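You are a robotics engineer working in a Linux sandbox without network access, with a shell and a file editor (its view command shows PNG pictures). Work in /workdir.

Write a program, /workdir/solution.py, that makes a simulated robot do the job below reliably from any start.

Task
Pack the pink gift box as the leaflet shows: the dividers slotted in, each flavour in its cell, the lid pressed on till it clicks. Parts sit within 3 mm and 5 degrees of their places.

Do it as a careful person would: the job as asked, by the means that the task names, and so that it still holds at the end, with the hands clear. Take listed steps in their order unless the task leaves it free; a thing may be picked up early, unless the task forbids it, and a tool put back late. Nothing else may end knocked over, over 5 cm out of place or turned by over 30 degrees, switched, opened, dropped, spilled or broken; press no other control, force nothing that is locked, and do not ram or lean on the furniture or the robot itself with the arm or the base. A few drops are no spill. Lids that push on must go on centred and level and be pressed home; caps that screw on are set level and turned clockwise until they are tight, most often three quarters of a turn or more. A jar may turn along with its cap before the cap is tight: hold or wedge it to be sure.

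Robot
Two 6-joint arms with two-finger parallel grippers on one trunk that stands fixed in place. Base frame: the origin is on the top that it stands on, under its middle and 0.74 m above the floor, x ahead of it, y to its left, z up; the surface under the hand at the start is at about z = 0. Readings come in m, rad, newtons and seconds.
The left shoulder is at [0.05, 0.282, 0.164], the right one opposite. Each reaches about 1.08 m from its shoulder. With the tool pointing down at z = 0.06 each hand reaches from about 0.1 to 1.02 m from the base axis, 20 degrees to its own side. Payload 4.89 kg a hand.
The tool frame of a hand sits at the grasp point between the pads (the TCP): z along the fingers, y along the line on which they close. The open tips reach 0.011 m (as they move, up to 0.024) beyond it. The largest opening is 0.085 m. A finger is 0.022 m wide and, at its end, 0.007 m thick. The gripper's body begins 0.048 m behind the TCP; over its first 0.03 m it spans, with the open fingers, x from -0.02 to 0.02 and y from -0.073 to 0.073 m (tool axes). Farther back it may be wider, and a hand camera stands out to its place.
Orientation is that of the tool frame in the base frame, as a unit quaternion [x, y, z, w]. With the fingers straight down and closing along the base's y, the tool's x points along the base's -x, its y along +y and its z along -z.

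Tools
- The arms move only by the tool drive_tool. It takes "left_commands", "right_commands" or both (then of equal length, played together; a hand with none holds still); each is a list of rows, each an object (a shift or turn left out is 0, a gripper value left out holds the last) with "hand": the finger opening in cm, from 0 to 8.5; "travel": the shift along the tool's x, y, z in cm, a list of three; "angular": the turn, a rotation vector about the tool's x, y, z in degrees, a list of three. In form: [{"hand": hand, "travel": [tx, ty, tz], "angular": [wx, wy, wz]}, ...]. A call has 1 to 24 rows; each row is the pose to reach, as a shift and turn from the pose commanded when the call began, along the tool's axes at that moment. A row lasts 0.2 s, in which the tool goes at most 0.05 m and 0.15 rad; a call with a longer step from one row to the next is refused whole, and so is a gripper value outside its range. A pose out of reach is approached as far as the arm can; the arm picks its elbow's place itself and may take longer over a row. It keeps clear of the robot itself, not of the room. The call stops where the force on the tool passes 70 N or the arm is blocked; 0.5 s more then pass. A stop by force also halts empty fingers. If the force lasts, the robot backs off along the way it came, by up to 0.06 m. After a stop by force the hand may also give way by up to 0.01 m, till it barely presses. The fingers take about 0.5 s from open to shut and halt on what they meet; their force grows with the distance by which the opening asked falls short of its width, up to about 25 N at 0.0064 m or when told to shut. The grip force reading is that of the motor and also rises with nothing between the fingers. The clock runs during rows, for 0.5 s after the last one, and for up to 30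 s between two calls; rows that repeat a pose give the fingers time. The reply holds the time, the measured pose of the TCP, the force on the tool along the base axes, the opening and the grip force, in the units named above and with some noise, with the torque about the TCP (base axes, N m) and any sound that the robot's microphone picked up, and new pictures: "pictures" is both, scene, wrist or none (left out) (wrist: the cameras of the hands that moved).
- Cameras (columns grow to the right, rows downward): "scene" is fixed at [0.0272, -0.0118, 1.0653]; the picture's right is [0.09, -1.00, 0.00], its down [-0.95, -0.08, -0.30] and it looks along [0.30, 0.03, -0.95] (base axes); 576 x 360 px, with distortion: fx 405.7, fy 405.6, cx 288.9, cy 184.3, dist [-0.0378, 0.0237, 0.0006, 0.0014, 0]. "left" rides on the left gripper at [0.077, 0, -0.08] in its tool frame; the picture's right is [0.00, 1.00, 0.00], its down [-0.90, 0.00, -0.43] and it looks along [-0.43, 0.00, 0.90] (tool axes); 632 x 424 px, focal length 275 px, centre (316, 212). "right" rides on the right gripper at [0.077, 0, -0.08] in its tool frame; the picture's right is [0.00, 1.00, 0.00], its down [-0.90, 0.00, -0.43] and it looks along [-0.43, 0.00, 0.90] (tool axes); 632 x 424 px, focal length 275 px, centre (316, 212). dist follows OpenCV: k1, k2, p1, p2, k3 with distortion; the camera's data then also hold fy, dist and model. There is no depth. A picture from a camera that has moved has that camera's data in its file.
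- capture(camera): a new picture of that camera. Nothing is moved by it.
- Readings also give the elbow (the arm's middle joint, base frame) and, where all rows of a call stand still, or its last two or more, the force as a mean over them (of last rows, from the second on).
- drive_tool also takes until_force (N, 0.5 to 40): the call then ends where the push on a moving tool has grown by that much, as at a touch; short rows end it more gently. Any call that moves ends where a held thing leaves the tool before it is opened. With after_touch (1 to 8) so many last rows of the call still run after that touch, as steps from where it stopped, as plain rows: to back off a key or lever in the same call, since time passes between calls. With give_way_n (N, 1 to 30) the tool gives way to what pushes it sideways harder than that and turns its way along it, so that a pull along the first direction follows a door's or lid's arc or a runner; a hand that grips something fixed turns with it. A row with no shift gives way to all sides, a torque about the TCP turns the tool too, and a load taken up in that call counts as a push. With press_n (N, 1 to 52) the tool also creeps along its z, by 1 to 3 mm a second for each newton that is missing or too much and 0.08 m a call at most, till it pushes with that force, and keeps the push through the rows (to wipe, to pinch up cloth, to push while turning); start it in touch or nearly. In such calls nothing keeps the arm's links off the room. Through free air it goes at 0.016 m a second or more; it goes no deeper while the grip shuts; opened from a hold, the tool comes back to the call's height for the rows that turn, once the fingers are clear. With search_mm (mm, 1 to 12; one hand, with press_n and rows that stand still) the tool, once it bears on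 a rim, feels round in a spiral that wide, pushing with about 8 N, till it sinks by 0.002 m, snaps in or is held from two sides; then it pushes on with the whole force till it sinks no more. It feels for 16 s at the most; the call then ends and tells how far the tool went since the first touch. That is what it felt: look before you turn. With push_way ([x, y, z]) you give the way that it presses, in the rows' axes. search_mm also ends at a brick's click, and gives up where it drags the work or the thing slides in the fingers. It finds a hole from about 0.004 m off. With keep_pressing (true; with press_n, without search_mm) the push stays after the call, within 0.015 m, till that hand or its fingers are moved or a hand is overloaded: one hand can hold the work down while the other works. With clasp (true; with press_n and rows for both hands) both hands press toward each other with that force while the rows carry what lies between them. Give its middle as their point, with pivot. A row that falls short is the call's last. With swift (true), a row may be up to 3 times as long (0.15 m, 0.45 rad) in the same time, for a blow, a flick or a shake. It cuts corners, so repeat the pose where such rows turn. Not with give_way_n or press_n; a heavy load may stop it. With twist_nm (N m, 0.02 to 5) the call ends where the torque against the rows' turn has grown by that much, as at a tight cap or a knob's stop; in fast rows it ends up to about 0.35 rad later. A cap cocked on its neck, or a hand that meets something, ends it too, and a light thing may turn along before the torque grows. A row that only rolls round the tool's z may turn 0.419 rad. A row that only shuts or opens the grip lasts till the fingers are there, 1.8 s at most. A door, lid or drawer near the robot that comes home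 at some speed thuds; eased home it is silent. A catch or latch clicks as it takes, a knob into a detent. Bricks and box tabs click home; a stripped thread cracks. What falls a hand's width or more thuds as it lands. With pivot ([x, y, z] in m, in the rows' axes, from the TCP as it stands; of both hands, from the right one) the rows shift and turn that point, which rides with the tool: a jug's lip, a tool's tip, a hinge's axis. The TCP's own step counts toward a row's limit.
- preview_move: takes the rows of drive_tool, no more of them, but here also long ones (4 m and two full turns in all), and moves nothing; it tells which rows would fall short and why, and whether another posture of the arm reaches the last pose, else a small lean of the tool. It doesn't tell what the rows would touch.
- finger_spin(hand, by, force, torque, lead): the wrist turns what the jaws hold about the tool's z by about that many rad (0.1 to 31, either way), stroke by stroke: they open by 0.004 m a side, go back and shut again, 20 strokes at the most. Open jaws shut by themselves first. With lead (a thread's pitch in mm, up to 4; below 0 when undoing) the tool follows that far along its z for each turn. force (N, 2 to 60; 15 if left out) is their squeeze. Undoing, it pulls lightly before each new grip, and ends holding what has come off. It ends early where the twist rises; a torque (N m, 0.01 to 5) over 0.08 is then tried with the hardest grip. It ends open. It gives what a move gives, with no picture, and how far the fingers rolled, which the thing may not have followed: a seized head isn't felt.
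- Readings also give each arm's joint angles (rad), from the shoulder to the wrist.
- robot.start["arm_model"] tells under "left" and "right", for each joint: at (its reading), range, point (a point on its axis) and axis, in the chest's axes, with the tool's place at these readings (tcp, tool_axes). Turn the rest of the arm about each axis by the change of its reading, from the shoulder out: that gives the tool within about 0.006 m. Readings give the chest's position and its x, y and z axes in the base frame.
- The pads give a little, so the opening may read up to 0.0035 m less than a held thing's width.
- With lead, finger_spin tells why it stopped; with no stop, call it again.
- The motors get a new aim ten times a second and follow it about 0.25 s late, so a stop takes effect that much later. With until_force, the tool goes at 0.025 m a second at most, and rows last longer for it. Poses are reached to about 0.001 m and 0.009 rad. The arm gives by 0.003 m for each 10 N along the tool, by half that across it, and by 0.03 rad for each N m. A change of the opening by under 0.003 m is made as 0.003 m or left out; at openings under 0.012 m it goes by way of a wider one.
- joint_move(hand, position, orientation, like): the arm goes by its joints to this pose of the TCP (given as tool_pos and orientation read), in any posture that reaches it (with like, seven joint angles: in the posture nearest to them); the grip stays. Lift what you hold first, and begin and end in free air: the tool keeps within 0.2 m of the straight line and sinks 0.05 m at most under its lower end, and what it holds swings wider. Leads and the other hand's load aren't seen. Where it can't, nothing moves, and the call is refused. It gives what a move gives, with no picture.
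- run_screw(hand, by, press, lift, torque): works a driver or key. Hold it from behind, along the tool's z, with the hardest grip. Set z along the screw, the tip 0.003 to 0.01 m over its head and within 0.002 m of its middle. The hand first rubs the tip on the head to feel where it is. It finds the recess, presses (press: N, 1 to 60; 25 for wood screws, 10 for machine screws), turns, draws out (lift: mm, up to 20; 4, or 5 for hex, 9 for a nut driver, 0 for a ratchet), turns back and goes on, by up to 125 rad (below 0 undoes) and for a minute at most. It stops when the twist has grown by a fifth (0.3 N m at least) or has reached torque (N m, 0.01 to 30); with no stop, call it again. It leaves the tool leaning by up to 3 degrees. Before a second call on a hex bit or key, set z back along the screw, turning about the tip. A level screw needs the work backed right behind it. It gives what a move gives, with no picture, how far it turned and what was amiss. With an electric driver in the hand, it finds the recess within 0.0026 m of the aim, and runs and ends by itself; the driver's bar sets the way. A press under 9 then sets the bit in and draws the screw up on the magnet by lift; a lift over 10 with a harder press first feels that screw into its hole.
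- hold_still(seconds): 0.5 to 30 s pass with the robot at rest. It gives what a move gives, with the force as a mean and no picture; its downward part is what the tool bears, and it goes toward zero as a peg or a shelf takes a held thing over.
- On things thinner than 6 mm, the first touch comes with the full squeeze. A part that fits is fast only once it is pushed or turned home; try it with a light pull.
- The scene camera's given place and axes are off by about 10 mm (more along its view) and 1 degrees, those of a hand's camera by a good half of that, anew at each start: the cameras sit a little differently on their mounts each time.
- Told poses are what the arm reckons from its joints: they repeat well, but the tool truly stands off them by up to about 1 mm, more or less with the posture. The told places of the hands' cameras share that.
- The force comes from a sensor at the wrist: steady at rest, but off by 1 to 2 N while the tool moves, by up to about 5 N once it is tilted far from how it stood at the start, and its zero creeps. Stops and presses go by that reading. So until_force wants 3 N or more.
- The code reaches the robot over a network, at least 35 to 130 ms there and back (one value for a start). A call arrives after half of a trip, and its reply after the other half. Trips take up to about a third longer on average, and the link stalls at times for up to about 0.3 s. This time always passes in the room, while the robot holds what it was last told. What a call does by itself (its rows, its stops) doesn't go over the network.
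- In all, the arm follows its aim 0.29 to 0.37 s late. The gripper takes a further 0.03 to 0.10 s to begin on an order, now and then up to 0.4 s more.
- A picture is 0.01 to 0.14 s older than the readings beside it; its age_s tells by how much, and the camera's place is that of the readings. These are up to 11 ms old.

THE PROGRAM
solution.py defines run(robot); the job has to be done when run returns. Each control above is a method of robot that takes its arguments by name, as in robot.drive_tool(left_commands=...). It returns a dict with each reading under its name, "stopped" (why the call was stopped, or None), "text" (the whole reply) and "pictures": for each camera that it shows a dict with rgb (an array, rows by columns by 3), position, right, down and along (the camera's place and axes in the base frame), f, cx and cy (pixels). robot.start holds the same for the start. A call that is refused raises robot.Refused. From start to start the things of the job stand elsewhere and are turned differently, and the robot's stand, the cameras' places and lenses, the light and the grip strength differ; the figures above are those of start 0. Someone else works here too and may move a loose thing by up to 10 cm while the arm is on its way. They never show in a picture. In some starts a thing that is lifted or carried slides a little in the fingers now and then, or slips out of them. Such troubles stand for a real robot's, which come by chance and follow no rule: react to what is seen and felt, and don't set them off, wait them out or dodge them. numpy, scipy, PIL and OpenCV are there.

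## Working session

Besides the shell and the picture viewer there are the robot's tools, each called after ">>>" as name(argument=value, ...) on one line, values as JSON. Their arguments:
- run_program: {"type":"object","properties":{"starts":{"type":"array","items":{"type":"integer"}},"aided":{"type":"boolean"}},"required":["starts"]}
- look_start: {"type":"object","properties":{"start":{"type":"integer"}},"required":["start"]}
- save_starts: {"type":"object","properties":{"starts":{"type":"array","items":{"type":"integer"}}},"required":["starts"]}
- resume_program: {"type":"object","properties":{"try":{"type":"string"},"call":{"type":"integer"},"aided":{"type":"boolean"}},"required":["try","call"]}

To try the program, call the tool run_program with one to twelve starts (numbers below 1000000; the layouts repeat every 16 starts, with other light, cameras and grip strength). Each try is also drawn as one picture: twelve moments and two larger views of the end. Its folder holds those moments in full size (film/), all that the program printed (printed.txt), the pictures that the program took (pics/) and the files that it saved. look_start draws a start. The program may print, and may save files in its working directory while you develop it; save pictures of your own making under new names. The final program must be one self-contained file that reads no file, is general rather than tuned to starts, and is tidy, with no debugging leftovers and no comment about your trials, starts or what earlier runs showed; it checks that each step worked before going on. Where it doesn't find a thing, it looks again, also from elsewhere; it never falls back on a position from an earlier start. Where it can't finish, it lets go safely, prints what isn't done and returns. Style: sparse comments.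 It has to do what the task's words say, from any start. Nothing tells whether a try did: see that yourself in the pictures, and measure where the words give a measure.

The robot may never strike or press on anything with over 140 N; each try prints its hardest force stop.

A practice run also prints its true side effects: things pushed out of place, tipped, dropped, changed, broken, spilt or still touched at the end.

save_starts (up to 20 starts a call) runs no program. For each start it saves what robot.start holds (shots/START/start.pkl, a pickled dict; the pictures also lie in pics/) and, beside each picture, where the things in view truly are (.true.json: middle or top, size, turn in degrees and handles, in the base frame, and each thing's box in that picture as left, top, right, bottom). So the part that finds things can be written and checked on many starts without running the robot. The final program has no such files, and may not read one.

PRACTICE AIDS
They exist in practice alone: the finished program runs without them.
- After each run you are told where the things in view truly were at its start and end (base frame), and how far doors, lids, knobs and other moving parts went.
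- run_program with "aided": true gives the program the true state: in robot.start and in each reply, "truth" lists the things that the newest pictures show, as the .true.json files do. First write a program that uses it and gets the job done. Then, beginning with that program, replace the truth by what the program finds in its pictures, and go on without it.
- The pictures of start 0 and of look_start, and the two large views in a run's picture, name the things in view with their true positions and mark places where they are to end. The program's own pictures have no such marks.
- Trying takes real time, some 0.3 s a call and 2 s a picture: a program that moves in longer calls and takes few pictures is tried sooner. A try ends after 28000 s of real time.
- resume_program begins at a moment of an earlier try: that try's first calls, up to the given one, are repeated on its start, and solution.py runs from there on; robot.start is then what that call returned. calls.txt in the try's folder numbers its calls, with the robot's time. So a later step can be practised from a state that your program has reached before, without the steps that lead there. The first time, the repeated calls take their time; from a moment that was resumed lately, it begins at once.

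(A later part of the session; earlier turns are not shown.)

```bash
cd /workdir && cat src/d_arm.py
```

```text
# ---------------------------------------------------------------- arms

UPPER_ARM, FOREARM, WRIST, HAND = 0.425, 0.392, 0.1, 0.242
SHOULDER_OFFSET, WRIST_OFFSET = 0.138, 0.134
TUCKED = 0.45
NO_LOAD = np.zeros((0, 4))


def block(frame, half, radius=0.0):
    return inverse(frame), np.asarray(half, float), radius


def capsule(a, b, radius):
    a, b = np.asarray(a, float), np.asarray(b, float)
    along = unit(b - a)
    across = unit(np.cross(along, [0.3, 0.5, 0.8]))
    return block(pose((a + b) / 2, np.c_[along, across, np.cross(along, across)]), (norm(b - a) / 2, 0, 0), radius)


def distance(points, obstacle):
    into, half, radius = obstacle
    over = np.abs(apply(into, points)) - half
    return norm(np.maximum(over, 0)) + np.minimum(over.max(-1), 0) - radius


MAST = [capsule((0, 0, -0.02), (0, 0, 0.03), 0.046),
        block(shift(-0.02, 0, 0.1), (0.075, 0.022, 0.012), 0.004),
        capsule((0, 0, 0.08), (-0.25, 0, 0.8), 0.022)]


def hand_spheres(opening):
    """Fingers, linkage, palm and camera as spheres (x, y, z, radius) in the tool frame."""
    half, reach = opening / 2, finger_reach(opening)
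    balls = [(0, 0, -0.085, 0.04), (0, 0, -0.13, 0.043), (0, 0, -0.17, 0.043),
             (0.055, 0, -0.105, 0.018), (0.082, 0.008, -0.09, 0.02), (0.082, -0.008, -0.09, 0.02)]
    for side in (-1, 1):
        balls += [(x, side * (half + 0.0038), reach - z, 0.004) for x in (-0.0075, 0, 0.0075) for z in (0.004, 0.012)]
        balls += [(x, side * (half + 0.007), reach - 0.028, 0.008) for x in (-0.005, 0.005)]
        balls += [(0, side * (half + 0.012), reach - 0.052, 0.016), (0, side * (0.042 + 0.3 * half), -0.075, 0.02)]
    return np.array(balls)


def finger_reach(opening):
    """How far the finger tips stand out beyond the grasp point."""
    return 0.0243 - 0.0133 * (max(opening - 0.01, 0) / 0.075) ** 2.2


class Arm:
    def __init__(self, robot, side):
        self.robot, self.side = robot, side
        self.sign = 1 if side == "left" else -1
        model = robot.start["arm_model"][side]
        self.base = np.array(model["point"][0]) + robot.start["chest position"]
        self.limits = np.abs(np.array(model["range"])[[0, 3, 6], 1]) - 0.05
        self.lens, self.calibrated = np.eye(4), False
        self.load, self.heard = NO_LOAD, ""
        self.bias = np.zeros(3), np.eye(3)
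        self.read(robot.start)
        self.mount = inverse(self.tool) @ told_camera(robot.start["pictures"][side])
        self.aim, self.grip = self.tool.copy(), min(self.opening, 0.085)

    def read(self, reply):
        self.reply = reply
        self.told = pose(reply[self.side + "_tool_pos"], Rotation.from_quat(reply[self.side + "_orientation"]).as_matrix())
        self.tool = pose(self.told[:3, 3] + self.bias[0], self.bias[1] @ self.told[:3, :3])
        self.opening = reply[self.side + "_opening"]
        self.force = np.array(reply.get(self.side + "_mean force", reply[self.side + "_force"]))

    def call(self, control, path, **options):
        try:
            return control(**{self.side + "_commands": self.rows(path)}, **options)
        except self.robot.Refused as refusal:
            raise Trouble(f"the robot refused a move: {refusal}") from None

    def look(self):
        """Takes a picture and ties the pose readings to the camera's."""
        picture = Picture(self, self.robot.capture(camera=self.side)["pictures"][self.side], self.opening)
        self.tool, self.aim = picture.tool, picture.tool
        self.bias = self.tool[:3, 3] - self.told[:3, 3], self.tool[:3, :3] @ self.told[:3, :3].T
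        return picture

    def wrist_axes(self, position, along):
        offset = position - HAND * along - self.base
        radius = np.maximum(np.hypot(offset[:, 0], offset[:, 1]), WRIST_OFFSET)
        heading = np.arctan2(offset[:, 1], offset[:, 0]) + self.sign * np.arcsin(WRIST_OFFSET / radius)
        ahead = np.stack([np.cos(heading), np.sin(heading), 0 * heading], 1)
        inward = self.sign * np.cross(ahead, Z)
        return heading, ahead, inward, self.sign * unit(np.cross(inward, along))

    def posture(self, tools):
        """Links as (end, end, radius), the last joint's angle, and whether the joints allow each pose."""
        position, along = tools[:, :3, 3], tools[:, :3, 2]
        heading, ahead, inward, knuckle = self.wrist_axes(position, along)
        hub = position - HAND * along
        wrist = hub - WRIST * knuckle
        forward, rise = np.sum((wrist - self.base) * ahead, 1), wrist[:, 2] - self.base[2]
        cosine = (forward ** 2 + rise ** 2 - UPPER_ARM ** 2 - FOREARM ** 2) / (2 * UPPER_ARM * FOREARM)
        bend = np.arccos(np.clip(cosine, -1, 1))
        lean = np.arctan2(forward, rise) - np.arctan2(FOREARM * np.sin(bend), UPPER_ARM + FOREARM * np.cos(bend))
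        elbow = self.base + UPPER_ARM * (np.sin(lean)[:, None] * ahead + np.cos(lean)[:, None] * Z)
        roll = np.arctan2(np.sum(tools[:, :3, 1] * knuckle, 1), -np.sum(tools[:, :3, 0] * knuckle, 1))
        allowed = ((np.abs(np.stack([heading, bend, roll], 1)) < self.limits).all(1) & (bend > 0.2)
                   & (np.abs(np.sum(along * inward, 1)) < 0.93) & (norm((hub - self.base)[:, :2]) > WRIST_OFFSET + 0.02))
        base = self.base + 0 * hub
        links = [(base - 0.16 * Z, base + 0.02 * Z, 0.064),
                 (base + 0.04 * inward, base + 0.15 * inward, 0.08),
                 (base + SHOULDER_OFFSET * inward, elbow + SHOULDER_OFFSET * inward, 0.052),
                 (elbow + 0.02 * inward, elbow + 0.15 * inward, 0.057),
                 (elbow, wrist - WRIST_OFFSET * inward, 0.04),
                 (wrist - 0.145 * inward, wrist, 0.042),
                 (wrist - 0.01 * knuckle, hub + 0.01 * knuckle, 0.042),
                 (hub - 0.02 * along, hub + 0.09 * along, 0.042)]
        return links, roll, allowed

    def rolled(self, position, along, roll):
        """Tool poses with a given angle of the last joint."""
        knuckle = self.wrist_axes(position, along)[3]
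        across = -knuckle * np.cos(roll)[:, None] - np.cross(along, knuckle) * np.sin(roll)[:, None]
        tools = np.tile(np.eye(4), (len(position), 1, 1))
        tools[:, :3] = np.stack([across, np.cross(along, across), along, position], 2)
        return tools

    def as_obstacles(self, tool=None):
        tool = self.aim if tool is None else tool
        links = [capsule(a[0], b[0], radius) for a, b, radius in self.posture(tool[None])[0]]
        return links + [block(tool @ shift(*ball[:3]), (0, 0, 0), ball[3]) for ball in hand_spheres(self.grip)]

    def clearance(self, tools, obstacles, opening=None, load=None):
        """Least distance to the obstacles and to the arm's own links for each pose; -1 where it is out of reach."""
        tools = np.asarray(tools)
        links, _, allowed = self.posture(tools)
        balls = np.vstack([hand_spheres(self.grip if opening is None else opening), self.load if load is None else load])
        hand = np.einsum("nij,kj->nki", tools[:, :3, :3], balls[:, :3]) + tools[:, None, :3, 3]
        shares = np.linspace(0, 1, 8)[None, :, None]
        chain = [a[:, None] + shares * (b - a)[:, None] for a, b, _ in links[2:]]
        points = np.concatenate(chain + [hand], 1)
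        radii = np.r_[np.repeat([link[2] for link in links[2:]], 8), balls[:, 3]]
        least = np.where(allowed, 1.0, -1.0)
        for obstacle in obstacles:
            least = np.minimum(least, (distance(points, obstacle) - radii).min(1))
        for (a, b, radius), first in zip(links[:3] + links[4:5], (32, 32, 32, 48)):
            along, offset = (b - a)[:, None], points[:, first:] - a[:, None]
            share = np.clip(np.sum(offset * along, 2) / np.sum(along * along, 2), 0, 1)
            least = np.minimum(least, (norm(offset - share[..., None] * along) - radius - radii[first:]).min(1))
        return least

    def sweep(self, a, b):
        """Poses from a to b, along a line or an arc about the arm's base, that keep the last joint in range."""
        ends = np.array([a, b])
        rolls = self.posture(ends)[1]
        share = np.linspace(0, 1, 3 + int(max(gap(a, b)[0] / 0.02, abs(rolls[1] - rolls[0]) / 0.1, gap(a, b)[1] / 0.1)))
        mix = np.c_[1 - share, share]
        position = mix @ ends[:, :3, 3]
        offset = ends[:, :3, 3] - self.base
        bearing = np.arctan2(offset[:, 1], offset[:, 0])
        if abs(bearing[1] - bearing[0]) > 1.0:
            around = np.c_[np.cos(mix @ bearing), np.sin(mix @ bearing)]
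            position[:, :2] = self.base[:2] + (mix @ norm(offset[:, :2]))[:, None] * around
        return self.rolled(position, unit(mix @ ends[:, :3, 2]), mix @ rolls)

    def routes(self, goal, obstacles):
        """Clear paths to the goal, the plainest first."""
        start = self.aim
        ends = np.array([start, goal])
        start_room, goal_room = self.clearance(ends, obstacles)
        if goal_room < 0:
            return
        rolls = self.posture(ends)[1]

        def stop(position, share):
            along = unit((1 - share) * start[:3, 2] + share * goal[:3, 2])
            return self.rolled(np.array([position]), along[None], np.array([rolls @ [1 - share, share]]))[0]

        def raised(tool, height):
            return shift(z=max(0, height - tool[2, 3])) @ tool

        def drawn_in(tool, share):
            offset = (tool[:3, 3] - self.base) * (1, 1, 0)
            return stop(tool[:3, 3] - offset * max(0, 1 - TUCKED / norm(offset)), share)

        def options():
            yield []
            top = max(start[2, 3], goal[2, 3])
            for height in (top, top + 0.04, top + 0.1, top + 0.18):
                up, over = raised(start, height), raised(goal, height)
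                yield [up, over]
                yield [up, drawn_in(up, 0), drawn_in(over, 1), over]
                yield [up, stop([0.3, (start[1, 3] + goal[1, 3]) / 2, height], 0.5), over]
                yield [up, stop([0.3, start[1, 3], height], 0), stop([0.3, goal[1, 3], height], 1), over]
            chance = np.random.default_rng(0)
            for _ in range(150):
                yield [stop(end[:3, 3] + chance.uniform([-0.15, -0.15, 0], [0.2, 0.15, 0.2]), share)
                       for end, share in ((start, chance.uniform(0, 0.4)), (goal, chance.uniform(0.6, 1)))]

        for stops in options():
            stops = [start, *stops, goal]
            path = np.concatenate([self.sweep(a, b) for a, b in zip(stops, stops[1:])])
            wanted = np.minimum(0.018, np.minimum(start_room + 0.2 * norm(path[:, :3, 3] - start[:3, 3]),
                                                  goal_room + 0.2 * norm(path[:, :3, 3] - goal[:3, 3]))) - 0.002
            if (self.clearance(path, obstacles) > wanted).all():
                yield path

    def rows(self, path):
        rows, last = [], np.zeros(3)
        for step in inverse(self.aim) @ np.asarray(path):
            short = rotvec(step)
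            last = min(short, short - 2 * np.pi * unit(short), key=lambda vector: norm(vector - last))
            rows.append({"hand": 100 * self.grip, "travel": (100 * step[:3, 3]).tolist(), "angular": np.degrees(last).tolist()})
        return rows

    def reaches(self, path):
        """Asks the robot whether it would follow these poses."""
        reply = self.call(self.robot.preview_move, path)
        if any("fall short" in key for key in reply): print("PREVIEW", reply["text"][:220])  #DBG
        return not any("fall short" in key for key in reply)

    def follow(self, path, pace=1.0, rest=0, **options):
        """Drives through the poses; returns False if the arm stopped or fell short."""
        path = [self.aim, *path]
        costs = [max(far / 0.045, angle / 0.135) / pace for far, angle in map(gap, path, path[1:])]
        marks = np.r_[0, np.cumsum(costs) + 1e-9 * np.arange(1, len(path))]
        places = np.interp(np.linspace(0, marks[-1], 1 + max(1, int(np.ceil(marks[-1]))))[1:], marks, np.arange(len(path)))
        steps = [blend(path[int(at)], path[min(int(at) + 1, len(path) - 1)], at % 1) for at in places]
        steps += steps[-1:] * rest
        while steps:
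            now, steps = steps[:21], steps[21:]
            self.read(self.call(self.robot.drive_tool, now, **options))
            self.heard += str(self.reply.get("heard", ""))
            short = self.reply["stopped"] or any("out of reach" in key for key in self.reply)
            self.aim = self.tool.copy() if short else now[-1]
            if short and "as much as was asked" not in str(short): print("STOP", self.reply["stopped"], [v for k, v in self.reply.items() if "out of reach" in k])  #DBG
            if len(self.load) and ("left the tool" in str(short) or self.opening < self.grip + 0.0015):
                self.load = NO_LOAD
                raise Trouble("it slipped out of the fingers")
            if short:
                return False
        return True

    def move(self, path, pace=1.0, rest=0):
        if not self.follow(path, pace, rest):
            raise Trouble("the hand was stopped on its way")

        if opening != self.grip:
            self.grip = opening
            self.follow([self.aim], rest=1)

    def parked(self, heading):
        """A pose up and out of the other arm's way."""
        bearing = self.sign * (heading - 0.3)
        position = self.base + [TUCKED * np.cos(bearing), TUCKED * np.sin(bearing), 0.26]
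        return self.rolled(position[None], -Z[None], np.zeros(1))[0]

    def is_parked(self, heading):
        return bool(gap(self.aim, self.parked(heading))[0] < 0.02)
```

```bash
cd /workdir && sed -n 1,380p src/e_job.py
```

```text
# ---------------------------------------------------------------- grips

# How deep the fingers take a part from above, and how far from its middle they may.
TOP_GRIPS = {"teal": (0.023, (0, 0.036)), "white": (0.023, (0.021, 0.04)), "lid": (0.019, (0,)),
             **dict.fromkeys(FLAVOURS, (0.016, (0,)))}
Grip = collections.namedtuple("Grip", "cost tool width")


def top_grips(kind):
    """Ways to hold a part by its faces, fit for setting it in; the tool is given in the part's frame."""
    depth, offsets = TOP_GRIPS[kind]
    width = SHAPES[kind].size[1]
    for offset, lean in itertools.product(offsets, (0, 0.2, -0.2, 0.4, -0.4)):
        tips = pointing_down((-offset, 0, SHAPES[kind].top - depth + 0.011 * abs(lean)), 0, lean)
        yield Grip(0.03 * abs(lean) + 0.02 * (offset != offsets[0]), tips @ shift(z=-finger_reach(width)), width)


def edge_grips(kind):
    """Ways to hold a part that lies on a face."""
    _, thick, width = BULK[kind]
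    offsets = () if kind == "lid" else (0,) if kind in FLAVOURS else (0.039, -0.039, 0.01, -0.01, 0)
    for offset, flip, lean in itertools.product(offsets, (0, np.pi), (0, 0.2, -0.2)):
        tips = shift(offset, max(0.0022 - thick / 2, -0.007) + 0.011 * abs(lean), width / 2) @ turn(X, -np.pi / 2)
        tool = tips @ pointing_down((0, 0, 0), flip, lean) @ shift(z=-finger_reach(width))
        yield Grip(0.1 + 0.05 * abs(lean) + 0.01 * (abs(offset) < 0.02), tool, width)


def squeeze(kind, width):
    """The opening to ask for; a cracker gets about half the full force."""
    return width - 0.0042 if kind in FLAVOURS else 0.0


def let_go(kind, width):
    return width + (0.0065 if kind in FLAVOURS else 0.013)


def is_from_top(hold):
    return abs(hold[2, 1]) < 0.5


def centred(kind, hold):
    """The hold as the closing fingers leave it: square and midway between them."""
    middle, across = SHAPES[kind].middle, hold[:3, np.abs(hold[1, :3]).argmax()]
    square = Rotation.align_vectors([Y * np.sign(across[1])], [across])[0].as_matrix()
    return pose(apply(hold, middle) * (1, 0, 1), square @ hold[:3, :3]) @ shift(*-middle)


def solids(kind, frame):
    length, width, height = BULK[kind]
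    if kind == "box":
        return ([block(frame @ shift(side * 0.0768, 0, 0.023), (0.0053, 0.0615, 0.023)) for side in (-1, 1)]
                + [block(frame @ shift(0, side * 0.056, 0.023), (0.082, 0.0055, 0.023)) for side in (-1, 1)])
    body = [block(frame @ shift(z=height / 2), (length / 2, width / 2, height / 2))]
    return body + [block(frame @ shift(z=0.051), (0.03, 0.006, 0.012))] * (kind == "lid")


def load_spheres(kind, hold):
    radius = min(BULK[kind][1] / 2, 0.02)
    spans = [np.linspace(radius, size - radius, int(np.ceil(size / 0.022))) for size in BULK[kind]]
    points = apply(hold, np.array(list(itertools.product(*spans))) - np.multiply(BULK[kind], (0.5, 0.5, 0)))
    return np.c_[points, np.full(len(points), radius)]


# ---------------------------------------------------------------- the job

TABLE = block(shift(0.3, 0, -0.5), (2, 2, 0.5))
# Room left for whatever stands on the table: low things in the work area, tall ones to its sides.
CLUTTER = [block(shift(0.3, 0, -0.5), (2, 2, 0.572))] + [block(shift(0.6, side), (0.4, 0.42, 0.3)) for side in (-1, 1)]
WORK_MIDDLE, WORK_RADIUS = np.array([0.3, 0.0]), 0.58
NEAR_PARK, FAR_PARK = 0.9, 2.65
HOVER, CARRY = 0.08, 0.095
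ON_TABLE = 0.02, 0.02, 0, 0, 0, 0.1
# Small shifts (x, y, yaw) to try when a part stands on the edge of its slot.
FEELERS = np.multiply(sorted(itertools.product((0, 1, -1, 2, -2), (0, 1, -1, 2, -2), (0, 1, -1)),
                             key=lambda step: np.square(step) @ (1, 1.1, 2.5))[1:21], (0.0012, 0.0007, 0.007))


def camera_at(arm, position, yaw, lean=0.3):
    tool = pointing_down((0, 0, 0), yaw, lean)
    return shift(*(position - apply(tool, arm.mount[:3, 3]))) @ tool


def wall(x):
    return block(shift(x + 1), (1, 2, 2))


def backed(tool, length=HOVER):
    return tool @ shift(z=-length)


class Job:
    def __init__(self, robot):
        self.arms = [Arm(robot, "right"), Arm(robot, "left")]
        self.behind = [block(shift(0.7, 0, 0.14), (0.26, 0.6, 0.14)), wall(0.63)]
        self.box = None
        self.loose = {kind: [] for kind in TOP_GRIPS}
        self.packed = {}
        self.kind, self.held = STEPS[0][0], None
        self.missed, self.barred = [], []
        self.overview, self.bare = [], None
        self.surveys = self.searches = 0

    # ---- moving

    def other(self, arm):
        return self.arms[arm is self.arms[0]]

    def things(self):
        known = [(kind, frame) for kind, found in self.loose.items() for sure, frame in found if sure > 0.5]
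        known += [(kind, self.box @ place) for kind, place in self.packed.values()] + [("box", self.box)]
        return [solid for kind, frame in known for solid in solids(kind, frame)]

    def try_go(self, arm, goal):
        other = self.other(arm)
        obstacles = MAST + self.behind + CLUTTER + other.as_obstacles()
        if len(other.load):
            obstacles += solids(self.held[0], other.aim @ self.held[1])
        for path in itertools.islice(arm.routes(goal, obstacles), 6):
            if arm.reaches(path[np.linspace(0, len(path) - 1, min(24, len(path))).astype(int)]):
                arm.move(path, rest=1)
                return True
        return False

    def go(self, arm, goal):
        if not self.try_go(arm, goal):
            raise Trouble("there was no clear way for the arm")

    def work_with(self, arm, heading=NEAR_PARK):
        """Parks the other arm."""
        other, self.arm = self.other(arm), arm
        if not other.is_parked(heading) and not self.try_go(other, other.parked(heading)):
            self.go(arm, arm.parked(NEAR_PARK))
            self.go(other, other.parked(heading))

    def rise(self, arm):
        """Lifts the hand and its load over the things on the table."""
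        spheres = np.vstack([hand_spheres(arm.grip), arm.load])
        lack = CARRY - (apply(arm.aim, spheres[:, :3])[:, 2] - spheres[:, 3]).min()
        if lack > 0.005:
            start = arm.aim
            first = backed(start, min(lack, 0.025))
            arm.move([first], pace=0.25)
            arm.move([shift(z=lack + start[2, 3] - first[2, 3]) @ first], rest=1)

    def room_at(self, arm, tool, opening, obstacles):
        """The empty hand's clearance on its way in to a pose; the fingers may come near the things themselves."""
        if arm.clearance([tool], self.things() + [TABLE], opening, NO_LOAD)[0] < 0:
            return -1.0
        return min(0.025, arm.clearance([tool, backed(tool)], MAST + self.behind + obstacles, opening, NO_LOAD).min())

    # ---- looking

    def views(self, arm, tools):
        return [arm.look() for tool in tools if self.try_go(arm, tool)]

    def side_view(self, arm):
        """A picture from a little to one side, for depth."""
        start = arm.aim
        for step in ((0, 0.05), (0, -0.05), (0.05, 0), (-0.05, 0)):
            if self.try_go(arm, start @ shift(*step)):
                return [arm.look()]
        return []

    def views_around(self, point):
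        tools = []
        for yaw, side in ((-1.2, -1), (0, 0), (1.2, 1)):
            position = max(point[0] - 0.04, 0.22), point[1] - 0.06 * side, 0.36 if point[0] < 0.35 else 0.44
            tools.append(camera_at(self.arm, position, yaw, 0.0 if self.held else 0.3))
        return self.views(self.arm, tools)

    def survey(self, arm):
        """Pictures of the whole table, from other places each time."""
        spots = [(0.4, 0.3, 0), (0.32, 0.17, -2.2), (0.3, -0.08, -1.57), (0.36, -0.05, 0)]
        jitter = np.random.default_rng(self.surveys).uniform(-1, 1, (len(spots), 3)) * (0.05, 0.08, 0.6) * (self.surveys > 1)
        self.surveys += 1
        return self.views(arm, [camera_at(arm, (x, arm.sign * y, 0.44), arm.sign * yaw) for x, y, yaw in spots + jitter])

    def guess_box(self, arm, survey):
        """The likeliest place of the box for a camera whose mount is not yet known; it sets the arm's lens to suit."""
        shape, guesses = SHAPES["box"], [(0.0, None, np.eye(4))]
        plan = plan_view(survey, evidence_for("pink"), 0.04, WORK_MIDDLE, WORK_RADIUS)
        starts = [upright((x, y, 0), yaw) for x, y, yaw in bars(plan, WORK_MIDDLE, *shape.size[:2], 5)]
        for start in starts + [self.box] * (self.box is not None):
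            arm.lens = np.eye(4)
            box, quality = fit(shape, start, survey, ON_TABLE, (20, 12, 8, 4, 3), calibrate=True)
            if quality > 0.75 and sum(picture.shows(box[:3, 3] + corner) for picture in survey for corner in shape.corners) > 8:
                guesses.append((quality, box, arm.lens))
        _, box, arm.lens = max(guesses, key=lambda guess: guess[0])
        return box

    def calibrate(self, arm):
        """Finds the box and the leaflet, and from several views of the box how the arm's camera really sits."""
        shape = SHAPES["box"]
        arm.lens, arm.calibrated = np.eye(4), False
        survey = self.survey(arm)
        box = self.guess_box(arm, survey)
        if box is None:
            raise Trouble("the box was not found")
        leaflet = find_leaflet(self.overview + survey)
        print("leaflet", leaflet and (leaflet[0][:3, 3], leaflet[1]), find_leaflet.last)  #DBG
        if leaflet:
            foot, width = leaflet
            self.behind = [block(foot @ shift(0, 0.05, 0.155), (max(0.43 - width / 2, 0.22), 0.055, 0.16)),
                            wall(foot[0, 3] + 0.19)]
        close = []
        turns = [pointing_down((*box[:2, 3], height), yaw_of(box) + quarter * np.pi / 2)
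                 for quarter, height in enumerate((0.13, 0.17, 0.13, 0.17))]
        for tool in sorted(turns, key=lambda tool: arm.posture(tool[None])[1][0]):
            aside = unit(np.r_[WORK_MIDDLE - box[:2, 3], 0])
            if any(self.try_go(arm, shift(*(aside + Z) * step) @ tool) for step in (0, 0.03, 0.06)):
                close.append(arm.look())
        box = fit(shape, box, survey + close, ON_TABLE, (16, 8, 4), calibrate=True)[0]
        arm.calibrated = True
        box = fit(shape, box, survey + close, ON_TABLE, (4, 3, 2), calibrate=True)[0]
        qualities = [fit(shape, box, [picture], [1e-6] * 6, (3,))[1] for picture in close]
        print("calibrated", arm.side, arm.lens[:3, 3] * 1000, np.degrees(rotvec(arm.lens)), np.array(qualities))  #DBG
        if len(close) < 2 or min(qualities) < 0.55 or np.mean(qualities) < 0.8:
            arm.calibrated = False
            raise Trouble("the views of the box do not agree")
        self.box = self.facing(box)
        self.overview += survey

    def facing(self, frame):
        """Keeps the same end of the box in front, for it looks alike both ways round."""
        last = -Y if self.box is None else self.box[:3, 0]
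        return frame if frame[:3, 0] @ last > 0 else frame @ turn(Z, np.pi)

    def take_stock(self):
        for arm in self.arms:
            arm.follow([shift(z=max(0, 0.4 - arm.aim[2, 3])) @ arm.aim])
        for attempt, arm in itertools.product(range(5), self.arms[::-1]):
            try:
                if not arm.calibrated:
                    self.work_with(arm, FAR_PARK if attempt % 2 else NEAR_PARK)
                    self.calibrate(arm)
            except Trouble as trouble:
                print(f"{arm.side} camera: {trouble}")
        if not all(arm.calibrated for arm in self.arms):
            raise Trouble("the box was not found")
        self.note(self.overview)
        bare = plan_view(self.overview, lambda picture: picture.colour("white"), 0.0, WORK_MIDDLE, WORK_RADIUS) > 0.4
        self.bare = (ndimage.distance_transform_edt(bare) - ndimage.distance_transform_edt(~bare)).astype(np.float32) * CELL

    def bare_room(self, points):
        """How far the bare table reaches around the points; below zero where it is taken."""
        return sample(self.bare, (points[:, :2] - WORK_MIDDLE + WORK_RADIUS) / CELL).min()

    def wanted(self, kind):
        return sum(name == kind and step not in self.packed for step, (name, _) in enumerate(STEPS))

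    def note(self, pictures, middle=WORK_MIDDLE, radius=WORK_RADIUS):
        """Replaces what is known of the loose parts that the pictures cover within the radius."""
        for kind in filter(self.wanted, self.loose):
            found = find(kind, pictures, middle, radius)
            if kind in ("teal", "white") or kind == self.kind != "lid":
                found += find(kind, pictures, middle, radius, lying=True)
            unseen = [(sure, frame) for sure, frame in self.loose[kind] if norm(frame[:2, 3] - middle[:2]) > radius
                      or sum(picture.shows(middle_of(kind, frame)) for picture in pictures) < 2]
            self.keep(kind, found + unseen)

    def keep(self, kind, found):
        """Lists the likeliest of these as the loose parts of this kind, with one that is in the box's way first."""
        found = distinct(kind, [(sure, frame) for sure, frame in found if sure > 0.25 and self.may_be_loose(kind, frame)])
        found = [(sure if rank < self.wanted(kind) else min(sure, 0.5), frame) for rank, (sure, frame) in enumerate(found)]
        self.loose[kind] = sorted(found, key=lambda item: not (item[0] > 0.5 and self.is_over_box(kind, item[1])))
        print("noted", kind, [(round(sure, 2), frame[:3, 3].round(3).tolist(), "lying" * is_lying(frame)) for sure, frame in self.loose[kind]])  #DBG

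    def is_over_box(self, kind, frame):
        return (np.abs(apply(inverse(self.box), middle_of(kind, frame))[:2]) < (0.1, 0.08)).all()

    def may_be_loose(self, kind, frame):
        if frame[0, 3] < -0.04 or any(distance(middle_of(kind, frame), obstacle) < 0.012 for obstacle in self.behind + MAST):
            return False
        if kind == "lid" and self.is_over_box(kind, frame) and frame[2, 3] < 0.025:
            return False
        return not any(name == kind and overlap(kind, frame, self.box @ place) and frame[2, 3] < 0.015
                       for name, place in self.packed.values())

    def covers(self, picture, box):
        """The corners of what hides the box."""
        parts = [(kind, box @ place) for kind, place in self.packed.values() if kind in FLAVOURS]
        if self.held:
            parts.append((self.held[0], picture.tool @ self.held[1]))
        return [apply(frame, SHAPES[kind].corners) for kind, frame in parts]

    def box_shape(self):
        return SHAPES["box under lid" if self.kind == "lid" else "box"]

    def match_box(self, box, pictures):
        """How sure it is that the box is near this frame, and the fitted frame; a far shift has to fit clearly better."""
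        near, far = (fit(self.box_shape(), box, pictures, (0.01, 0.01, 0, 0, 0, 0.1), reaches,
                         lambda picture: self.covers(picture, box)) for reaches in ((3, 3, 2), (8, 5, 3, 2)))
        frame, quality = near if gap(near[0], far[0])[0] > 0.002 and near[1] > far[1] - 0.08 else far
        return quality, frame

    def see_box(self, pictures, least=0.5):
        """Updates the box's place; False if it is not where it was."""
        sure, box = self.match_box(self.box, pictures)
        print("box", round(sure, 2), (box - self.box)[:2, 3] * 1000, np.degrees(yaw_of(inverse(self.box) @ box)).round(2))  #DBG
        if sure > least:
            self.box = box
        return sure > least

    def seek_box(self):
        for attempt in range(4):
            pictures = self.survey(self.arm) if attempt else self.views_around(self.box[:3, 3])
            plan = plan_view(pictures, evidence_for(self.box_shape().stuff[0]), 0.04, WORK_MIDDLE, WORK_RADIUS)
            starts = [upright((x, y, 0), yaw) for x, y, yaw in bars(plan, WORK_MIDDLE, *BULK["box"][:2], 5, rim_score)]
            found = [self.match_box(self.facing(start), pictures) for start in starts if self.may_be_loose("box", start)]
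            sure, box = max(found, key=lambda item: item[0], default=(0, None))
            print("sought box", sure, box is not None and box[:2, 3])  #DBG
            if sure > 0.6:
                self.box = box
                return
        raise Trouble("the box was not found")

    def look_over(self, point):
        """Looks round a point, and brings the box and the loose parts there up to date."""
        self.arm.set_grip(0.085)
        pictures = self.views_around(point)
        if norm(point[:2] - self.box[:2, 3]) < 0.1 and not self.see_box(pictures):
            self.seek_box()
        self.note(pictures, point[:2], 0.2)

    # ---- picking

    def is_barred(self, arm, heading, tool):
        """Whether the robot has turned down a pose like this one."""
        return any(which is arm and heading <= parked and np.all(np.less(gap(tool, other), (0.012, 0.1)))
                   for which, parked, other in self.barred)

    def ways_in(self, arm, heading, kind, hold, place):
        """The turns of the place that the arm can set the part into, as (clearance, place)."""
        parked = self.other(arm).as_obstacles(self.other(arm).parked(heading))[:8]
        opening, ways = let_go(kind, SHAPES[kind].size[1]), []
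        for turned in (place, place @ turn(Z, np.pi)):
            tool = self.box @ turned @ inverse(hold)
            if not self.is_barred(arm, heading, tool):
                ways.append((self.room_at(arm, tool, opening, parked), turned))
        return [way for way in ways if way[0] > 0]

    def plans(self, kind, frame, place):
        """Ways to pick the part, as (arm, the other's heading, the part's frame, grip, opening), the best first."""
        plans = []
        for arm, heading in itertools.product(self.arms, (NEAR_PARK, FAR_PARK)):
            other = self.other(arm)
            parked = other.as_obstacles(other.parked(heading))[:8]
            change = 0.004 * (arm is not self.arm) + 0.002 * (not other.is_parked(heading))
            for same, grip in itertools.product(symmetries(kind), [*top_grips(kind), *edge_grips(kind)]):
                tool, hold = frame @ same @ grip.tool, inverse(grip.tool)
                if tool[2, 2] > -0.65:
                    continue
                ways = self.ways_in(arm, heading, kind, hold, place) if is_from_top(hold) else [(0.025, place)]
                at_box = max((room for room, _ in ways), default=-0.05)
                lifted = arm.clearance([shift(z=CARRY) @ tool], MAST + parked, grip.width, load_spheres(kind, hold))[0]
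                for spare in (0.022, 0.008):
                    opening = grip.width + spare
                    room = min(self.room_at(arm, tool, opening, parked), lifted)
                    risk = 0.05 * sum(norm(tool[:3, 3] - point) < 0.015 and opening > wide - 0.001 for point, wide in self.missed)
                    tips = apply(tool, corners((-0.011, -opening / 2 - 0.007, 0.022), (0.011, opening / 2 + 0.007, 0.022)))
                    if tips[:, 2].min() < 0.01 and not is_from_top(hold):
                        risk += 5 * np.clip(0.005 - self.bare_room(tips), 0, 0.02)
                    if room > 0:
                        cost = grip.cost + change + risk + 0.03 * tool[2, 2] - min(room, at_box) - 0.5 * spare
                        plans.append((cost, arm, heading, frame @ same, grip, opening))
        return [plan[1:] for plan in sorted(plans, key=lambda plan: plan[0])]

    def approach(self, kind, frame, place):
        """Brings a hand over the part; returns the part's frame as that hand takes it, and the grip."""
        plans = (plan for plan in self.plans(kind, frame, place) if not self.is_barred(*plan[:2], plan[2] @ plan[3].tool))
        for arm, heading, frame, grip, opening in itertools.islice(plans, 24):
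            self.work_with(arm, heading)
            arm.set_grip(opening)
            if self.try_go(arm, backed(frame @ grip.tool)) and arm.reaches([frame @ grip.tool, shift(z=0.05) @ backed(frame @ grip.tool, 0.025)]):
                print("plan", kind, arm.side, heading, round(grip.cost, 3), round(opening, 4), frame[:3, 3] * 1000)  #DBG
                return frame, grip
            self.barred.append((arm, heading, frame @ grip.tool))
        print("no plan", kind, frame[:3, 3])  #DBG
        return None, None
```

```bash
cd /workdir && sed -n 381,720p src/e_job.py
```

```text
    def search(self):
        if self.searches == 6:
            raise Trouble("it was not found within reach")
        self.work_with(self.other(self.arm) if self.searches % 2 else self.arm)
        self.arm.set_grip(0.085)
        self.note(self.survey(self.arm))
        self.searches += 1

    def fetch(self, kind, place):
        for _ in range(14):
            while not self.loose[kind]:
                self.search()
            sure, known = self.loose[kind].pop(0)
            frame, grip = self.approach(kind, known, place)
            if grip is None:
                continue
            pictures, along, askew = [self.arm.look()], (0, 0.007, -0.007, 0.014, -0.014), is_askew(frame)
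            seen, fitted = match_loose(kind, frame, pictures, along, askew=askew)
            if seen > 0.3:
                pictures += self.side_view(self.arm)
                seen, fitted = match_loose(kind, fitted, pictures, along[:3], askew=askew)
            print("close", round(seen, 2), (inverse(frame) @ fitted)[:3, 3] * 1000, np.degrees(rotvec(inverse(frame) @ fitted)), fitted[:3, 3] * 1000)  #DBG
            if seen < 0.4:
                if sure > 0.5:
                    self.look_over(frame[:3, 3])
                continue
            self.loose[kind].insert(0, (1.0, fitted))
            if np.all(np.less(gap(frame, fitted), (0.007, 0.15))):
                self.take(self.arm, kind, fitted, grip)
                self.loose[kind].pop(0)
                return self.rise(self.arm)
        raise Trouble("it could not be picked up")

    def take(self, arm, kind, frame, grip):
        tool, opening = frame @ grip.tool, arm.grip
        arm.move([backed(tool, 0.06), backed(tool, 0.035)], rest=2)
        free, arm.aim = arm.force, blend(arm.aim, arm.tool, 0.6)
        if arm.follow([tool], pace=0.05, rest=2, until_force=5) and norm(arm.force - free) < 3:
            arm.set_grip(squeeze(kind, grip.width))
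            print("gripped", arm.opening, arm.reply[arm.side + "_finger_force"], arm.force)  #DBG
            if abs(arm.opening - grip.width) < 0.003 and arm.reply[arm.side + "_finger_force"] > 4:
                self.arm = arm
                return self.hold(kind, centred(kind, inverse(arm.tool) @ frame))
            arm.set_grip(opening)
        print("missed", arm.force - free, (inverse(tool) @ arm.tool)[:3, 3] * 1000)  #DBG
        self.missed.append((tool[:3, 3], opening))
        arm.move([backed(arm.aim, 0.04)], pace=0.25)
        raise Trouble("the fingers did not get it")

    def hold(self, kind, frame):
        self.held = kind, frame
        self.arm.load = load_spheres(kind, frame)

    def see_held(self, picture):
        """Measures how far the part has slid or turned between the fingers."""
        kind, hold = self.held
        slack = (0.0015, 0.001, 0.004, 0, 0.006, 0.01) if is_from_top(hold) else (0.002, 0.004, 0.001, 0.01, 0.01, 0.03)
        for pivots, least in (((0,), 0.55), (np.array([0, 1, -1, 2, -2, 3, -3, 4, -4]) * 0.16, 0.35)):
            starts = [picture.tool @ shift(x, 0, z) @ turn(Y, pivot) @ hold
                      for pivot, x, z in itertools.product(pivots, (0, 0.007, -0.007), (0, 0.007))]
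            sure, frame = best_match(SHAPES[kind].in_hand(), starts, [picture], slack)
            change = inverse(picture.tool @ hold) @ frame  #DBG
            print("held", round(sure, 2), change[:3, 3] * 1000, np.degrees(rotvec(change)))  #DBG
            if sure > least:
                return self.hold(kind, inverse(picture.tool) @ frame)
        raise Trouble("it does not sit in the fingers as it should")

    def meetings(self, place):
        """Ways for the other hand to take the held part from above, as (giver's tool, part's frame, grip), the best first."""
        giver, taker = self.arm, self.other(self.arm)
        kind, hold = self.held
        grips = [(same, grip) for same in symmetries(kind) for grip in top_grips(kind)]
        costs = [grip.cost + 0.05 * (not self.ways_in(taker, FAR_PARK, kind, inverse(grip.tool), place)) for _, grip in grips]
        found = []
        for x, y, yaw, quarter in itertools.product((0.28, 0.34, 0.4), (-0.14, 0, 0.14), (-0.6, 0, 0.6), range(4)):
            tool = upright((x, y, 0.17), yaw) @ turn(X, np.pi - giver.sign * 0.8) @ turn(Z, quarter * np.pi / 2)
            frames = [tool @ hold @ same for same, _ in grips]
            tools = np.array([frame @ grip.tool for frame, (_, grip) in zip(frames, grips)])
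            around = MAST + self.behind + CLUTTER
            room = np.minimum(taker.clearance(tools, around, 0.04), taker.clearance(tools @ shift(z=-HOVER), around, 0.04))
            room = np.where(tools[:, 2, 2] < -0.5, np.minimum(room, giver.clearance([tool, backed(tool)], around).min()), -1)
            if room.max() > 0.01:
                between = taker.clearance(tools, giver.as_obstacles(tool), 0.04)
                over_box = 0.02 * (norm(tool[:2, 3] - self.box[:2, 3]) < 0.13)
                found += [(costs[i] + over_box - min(room[i], 0.03) - min(between[i], 0.01), tool, frames[i], grips[i][1])
                          for i in np.flatnonzero((room > 0.01) & (between > 0.001))]
        return [item[1:] for item in sorted(found, key=lambda item: item[0])]

    def hand_over(self, place):
        """Passes a part that was picked up by its edges to the other hand."""
        giver, taker = self.arm, self.other(self.arm)
        self.see_held(giver.look())
        kind = self.held[0]
        for tool, frame, grip in self.meetings(place)[:10]:
            taker.set_grip(grip.width + 0.02)
            if self.try_go(giver, tool) and self.try_go(taker, backed(frame @ grip.tool)) and taker.reaches([frame @ grip.tool]):
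                break
            self.work_with(giver)
        else:
            raise Trouble("the hands found no place to meet")
        frame = giver.tool @ inverse(tool) @ frame
        fingers = [apply(giver.tool, solid) for solid in gripper_corners(giver.opening)]
        starts = [shift(*giver.tool[:3, 2] * slid) @ frame for slid in (0, 0.006)]
        pictures = [taker.look()] + self.side_view(taker)
        sure, seen = best_match(SHAPES[kind], starts, pictures, (0.003, 0.004, 0.003, 0.03, 0.02, 0.03), lambda _: fingers)
        print("handover", tool[:3, 3], grip.cost, round(sure, 2), (inverse(frame) @ seen)[:3, 3] * 1000, np.degrees(rotvec(inverse(frame) @ seen)))  #DBG
        if sure < 0.25:
            raise Trouble("the other hand does not see it where it should be")
        self.take(taker, kind, seen, grip)
        giver.load = NO_LOAD
        giver.set_grip(min(giver.opening + 0.016, 0.085))
        giver.move([backed(giver.aim)], pace=0.3)
        taker.move([backed(taker.aim, 0.03)], pace=0.5)
        self.work_with(taker)

    # ---- setting down

    def free_spots(self, kind):
        """Places on the bare table with room for the part, the roomiest first."""
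        obstacles, spots = self.things() + self.behind + MAST, []
        length, width = BULK[kind][:2]
        outline = np.array(list(itertools.product(np.linspace(-length, length, 7) / 2, np.linspace(-width, width, 5) / 2, [0.01])))
        for x, y, yaw in itertools.product(np.arange(0.16, 0.5, 0.02), np.arange(-0.4, 0.41, 0.02), np.arange(4) * np.pi / 4):
            points = apply(upright((x, y, 0), yaw), outline)
            if self.bare_room(points) > 0.005:
                least = min(self.bare_room(points), *(distance(points, obstacle).min() for obstacle in obstacles))
                spots.append((min(least, 0.04) - 0.04 * norm((x, y) - WORK_MIDDLE), upright((x, y, 0), yaw)))
        return [spot for _, spot in sorted(spots, key=lambda item: -item[0])]

    def set_down(self):
        """Puts the held part on a free spot of the table."""
        arm, (kind, hold) = self.arm, self.held
        _, thick, height = BULK[kind]
        rest = np.eye(4) if is_from_top(hold) else shift(0, height / 2, thick / 2) @ turn(X, np.pi / 2)
        parked, taken = self.other(arm).as_obstacles()[:8], []
        for spot, flip in itertools.product(self.free_spots(kind)[:200], (0, np.pi)):
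            frame = spot @ turn(Z, flip) @ rest
            tool = frame @ inverse(hold)
            if any(gap(spot, other)[0] < 0.06 for other in taken) or self.room_at(arm, shift(z=0.003) @ tool, arm.opening + 0.015, parked) < 0.01:
                continue
            if self.try_go(arm, shift(z=CARRY) @ tool):
                if arm.follow([shift(z=0.03) @ tool], pace=0.1, until_force=4):
                    arm.follow([shift(z=-0.004) @ tool], pace=0.025, until_force=3)
                if arm.tool[2, 3] - tool[2, 3] < 0.007 + 0.004 * len(taken):
                    self.loose[kind].insert(0, (1.0, frame))
                    return self.release()
                self.rise(arm)
                taken.append(spot)
        raise Trouble("there was no room to put it down")

    def release(self):
        arm, kind = self.arm, self.held[0]
        self.held, arm.load = None, NO_LOAD
        arm.set_grip(min(let_go(kind, arm.opening), 0.085))
        arm.move([backed(arm.aim, 0.025)], pace=0.25)
        arm.move([shift(z=HOVER - 0.025) @ arm.aim], rest=1)

    def free_hands(self):
        """After a mishap: puts down what is held, or looks where it fell."""
        fell_at = None
        if self.held and not len(self.arm.load):
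            fell_at, self.held = (self.arm.tool @ self.held[1])[:3, 3], None
        for arm in self.arms:
            self.rise(arm)
        self.work_with(self.arm, FAR_PARK if self.other(self.arm).is_parked(FAR_PARK) else NEAR_PARK)
        if self.held:
            self.set_down()
        if fell_at is not None:
            self.look_over(fell_at)

    # ---- setting in

    def hover(self, place):
        """Carries the held part high over its place; returns the place, turned the way that suits the arm."""
        arm, hold = self.arm, self.held[1]

        def effort(way):
            rolls = arm.posture(np.array([arm.aim, self.over(way[1], CARRY)]))[1]
            return 0.001 * abs(rolls[1] - rolls[0]) - way[0]

        for heading in (NEAR_PARK, FAR_PARK)[self.other(arm).is_parked(FAR_PARK):]:
            for _, turned in sorted(self.ways_in(arm, heading, *self.held, place), key=effort):
                self.work_with(arm, heading)
                seated = self.box @ turned @ inverse(hold)
                if self.try_go(arm, self.over(turned, CARRY)) and arm.reaches([shift(z=-0.004) @ seated]):
                    return turned
                self.barred.append((arm, heading, seated))
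        raise Trouble("it cannot be set in with this grip")

    def over(self, place, height):
        return self.box @ shift(z=height - place[2, 3]) @ place @ inverse(self.held[1])

    def bring(self, place):
        """Brings the held part to just over its place, as two looks confirm; returns the part's seat."""
        arm = self.arm
        low, least = (0.078, 0.6) if self.held[0] == "lid" else (RIM + 0.014, 0.75)
        for _ in range(5):
            turned = self.hover(place)
            for height in (CARRY, low):
                aimed = self.over(turned, height)
                if height < CARRY and not arm.follow([self.over(turned, 0.085), aimed], pace=0.1, rest=2, until_force=4):
                    raise Trouble("something is in the way")
                picture = arm.look()
                self.see_held(picture)
                if not self.see_box([picture], least):
                    self.rise(arm)
                    self.seek_box()
                    least = 0.5
                    break
                if norm((aimed - self.over(turned, height))[:2, 3]) > 0.004 or gap(aimed, self.over(turned, height))[1] > 0.06:
                    self.rise(arm)
                    break
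            else:
                return self.box @ turned
        raise Trouble("the box or the part keeps moving")

    def feel_in(self, seat):
        """Lowers the part, feeling for the slot where it catches; True once it is far enough in to settle by itself."""
        arm, (kind, hold) = self.arm, self.held
        free, taps, lowest = arm.force[2], 6 if kind in FLAVOURS else 28, np.inf
        goal, feelers = seat, []
        height = min((arm.tool @ hold)[2, 3], RIM + 0.014) - seat[2, 3]
        while height > -0.006:
            height -= 0.006
            arm.aim = blend(arm.aim, arm.tool, 0.6)
            arrived = arm.follow([shift(z=height) @ goal @ inverse(hold)], pace=0.025, rest=2, until_force=3)
            left = (arm.tool @ hold)[2, 3] - seat[2, 3]
            off = inverse(seat) @ arm.tool @ hold  #DBG
            if arrived and arm.force[2] - free < 2:
                continue
            print("   in %.1f" % (1000 * height), off[:3, 3] * 1000, np.degrees(rotvec(off)), arm.force, arrived)  #DBG
            if left < 0.008:
                break
            guided = kind != "lid" and left < 0.027
            if left < lowest - 0.002:
                lowest, feelers = left, [goal @ upright((x, y, 0), yaw) for x, y, yaw in FEELERS[:2 if guided else 20]]
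            if not taps or not feelers:
                return guided
            goal, height, taps = feelers.pop(0), max(left, lowest) + 0.001, taps - 1
            arm.move([shift(z=height - left) @ arm.aim, shift(z=height) @ goal @ inverse(hold)], pace=0.025, rest=1)
        return True

    def press_home(self):
        """Presses the lid down in small steps till it clicks, and a little more."""
        arm, free, enough = self.arm, self.arm.force[2], 58
        arm.heard = ""
        for _ in range(30):
            arm.follow([shift(z=-0.0015) @ arm.aim], rest=2)
            print("   lid", arm.tool[:3, 3] * 1000, arm.force, arm.heard)  #DBG
            clicked, push = "snap" in arm.heard or "click" in arm.heard, arm.force[2] - free
            if clicked:
                enough = min(enough, push + 6)
            if push > enough:
                break
        arm.move([shift(z=0.0005) @ arm.tool], pace=0.1, rest=2)
        return clicked

    def set_in(self, place):
        for _ in range(3):
            if self.feel_in(self.bring(place)) and (self.held[0] != "lid" or self.press_home()):
                return self.release()
            self.rise(self.arm)
            self.seek_box()
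        raise Trouble("it does not go in")

    def is_seated(self, kind, place, pictures, within):
        """Whether the pictures show the part in its place; one that sits amiss is listed as loose."""
        shape, seat = SHAPES[kind].above(0.047 if kind in FLAVOURS else 0.036), self.box @ place
        starts = [seat @ shift(z=high) for high in (0, 0.008, 0.016, 0.028, 0.04)]
        sure, frame = best_match(shape, starts, pictures, (0.003, 0.003, 0.004, 0.01, 0.05, 0.05))
        error, angle = norm(middle_of(kind, frame) - middle_of(kind, seat)), gap(seat, frame)[1]
        print("seated", kind, round(sure, 2), (middle_of(kind, inverse(seat) @ frame) - SHAPES[kind].middle) * 1000, np.degrees(rotvec(inverse(seat) @ frame)))  #DBG
        if sure > 0.4 and (error > within or angle > 0.08):
            self.loose[kind].insert(0, (1.0, frame))
            return False
        return sure > 0.4

    def pack(self, step):
        self.kind, place = kind, place = STEPS[step]
        self.searches = 0
        for attempt in range(12):
            try:
                if attempt:
                    self.free_hands()
                self.fetch(kind, place)
                if not is_from_top(self.held[1]):
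                    self.hand_over(place)
                self.set_in(place)
                pictures, listed = [self.arm.look()] + self.side_view(self.arm), len(self.loose[kind])
                self.see_box(pictures)
                if self.is_seated(kind, place, pictures, 0.006 if kind == "lid" else 0.0035):
                    self.packed[step] = kind, place
                    return
                if len(self.loose[kind]) == listed:
                    self.look_over(self.box[:3, 3])
                raise Trouble("it does not sit in its place")
            except Trouble as trouble:
                print(f"{kind}: {trouble}")
        raise Trouble(f"the {kind} part could not be packed")

    def pack_all(self):
        for step in range(len(STEPS)):
            print("==", STEPS[step][0])  #DBG
            self.pack(step)

    def stand_back(self):
        """Puts down what is still held and parks both arms."""
        try:
            if self.held:
                self.free_hands()
        except Trouble:
            if self.held and len(self.arm.load):
                self.arm.follow([shift(z=-self.arm.aim[2, 3]) @ self.arm.aim], pace=0.05, until_force=4)
                self.release()
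        for arm in self.arms:
            self.rise(arm)
        self.work_with(self.arm)
        self.go(self.arm, self.arm.parked(NEAR_PARK))


def run(robot):
    job = Job(robot)
    try:
        job.take_stock()
        job.pack_all()
    except Trouble as trouble:
        left = [kind for step, (kind, _) in enumerate(STEPS) if step not in job.packed]
        print(f"Stopped, as {trouble}. Not packed: {', '.join(left)}.")
    try:
        job.stand_back()
    except Trouble as trouble:
        print(f"The arms are not parked: {trouble}.")
```

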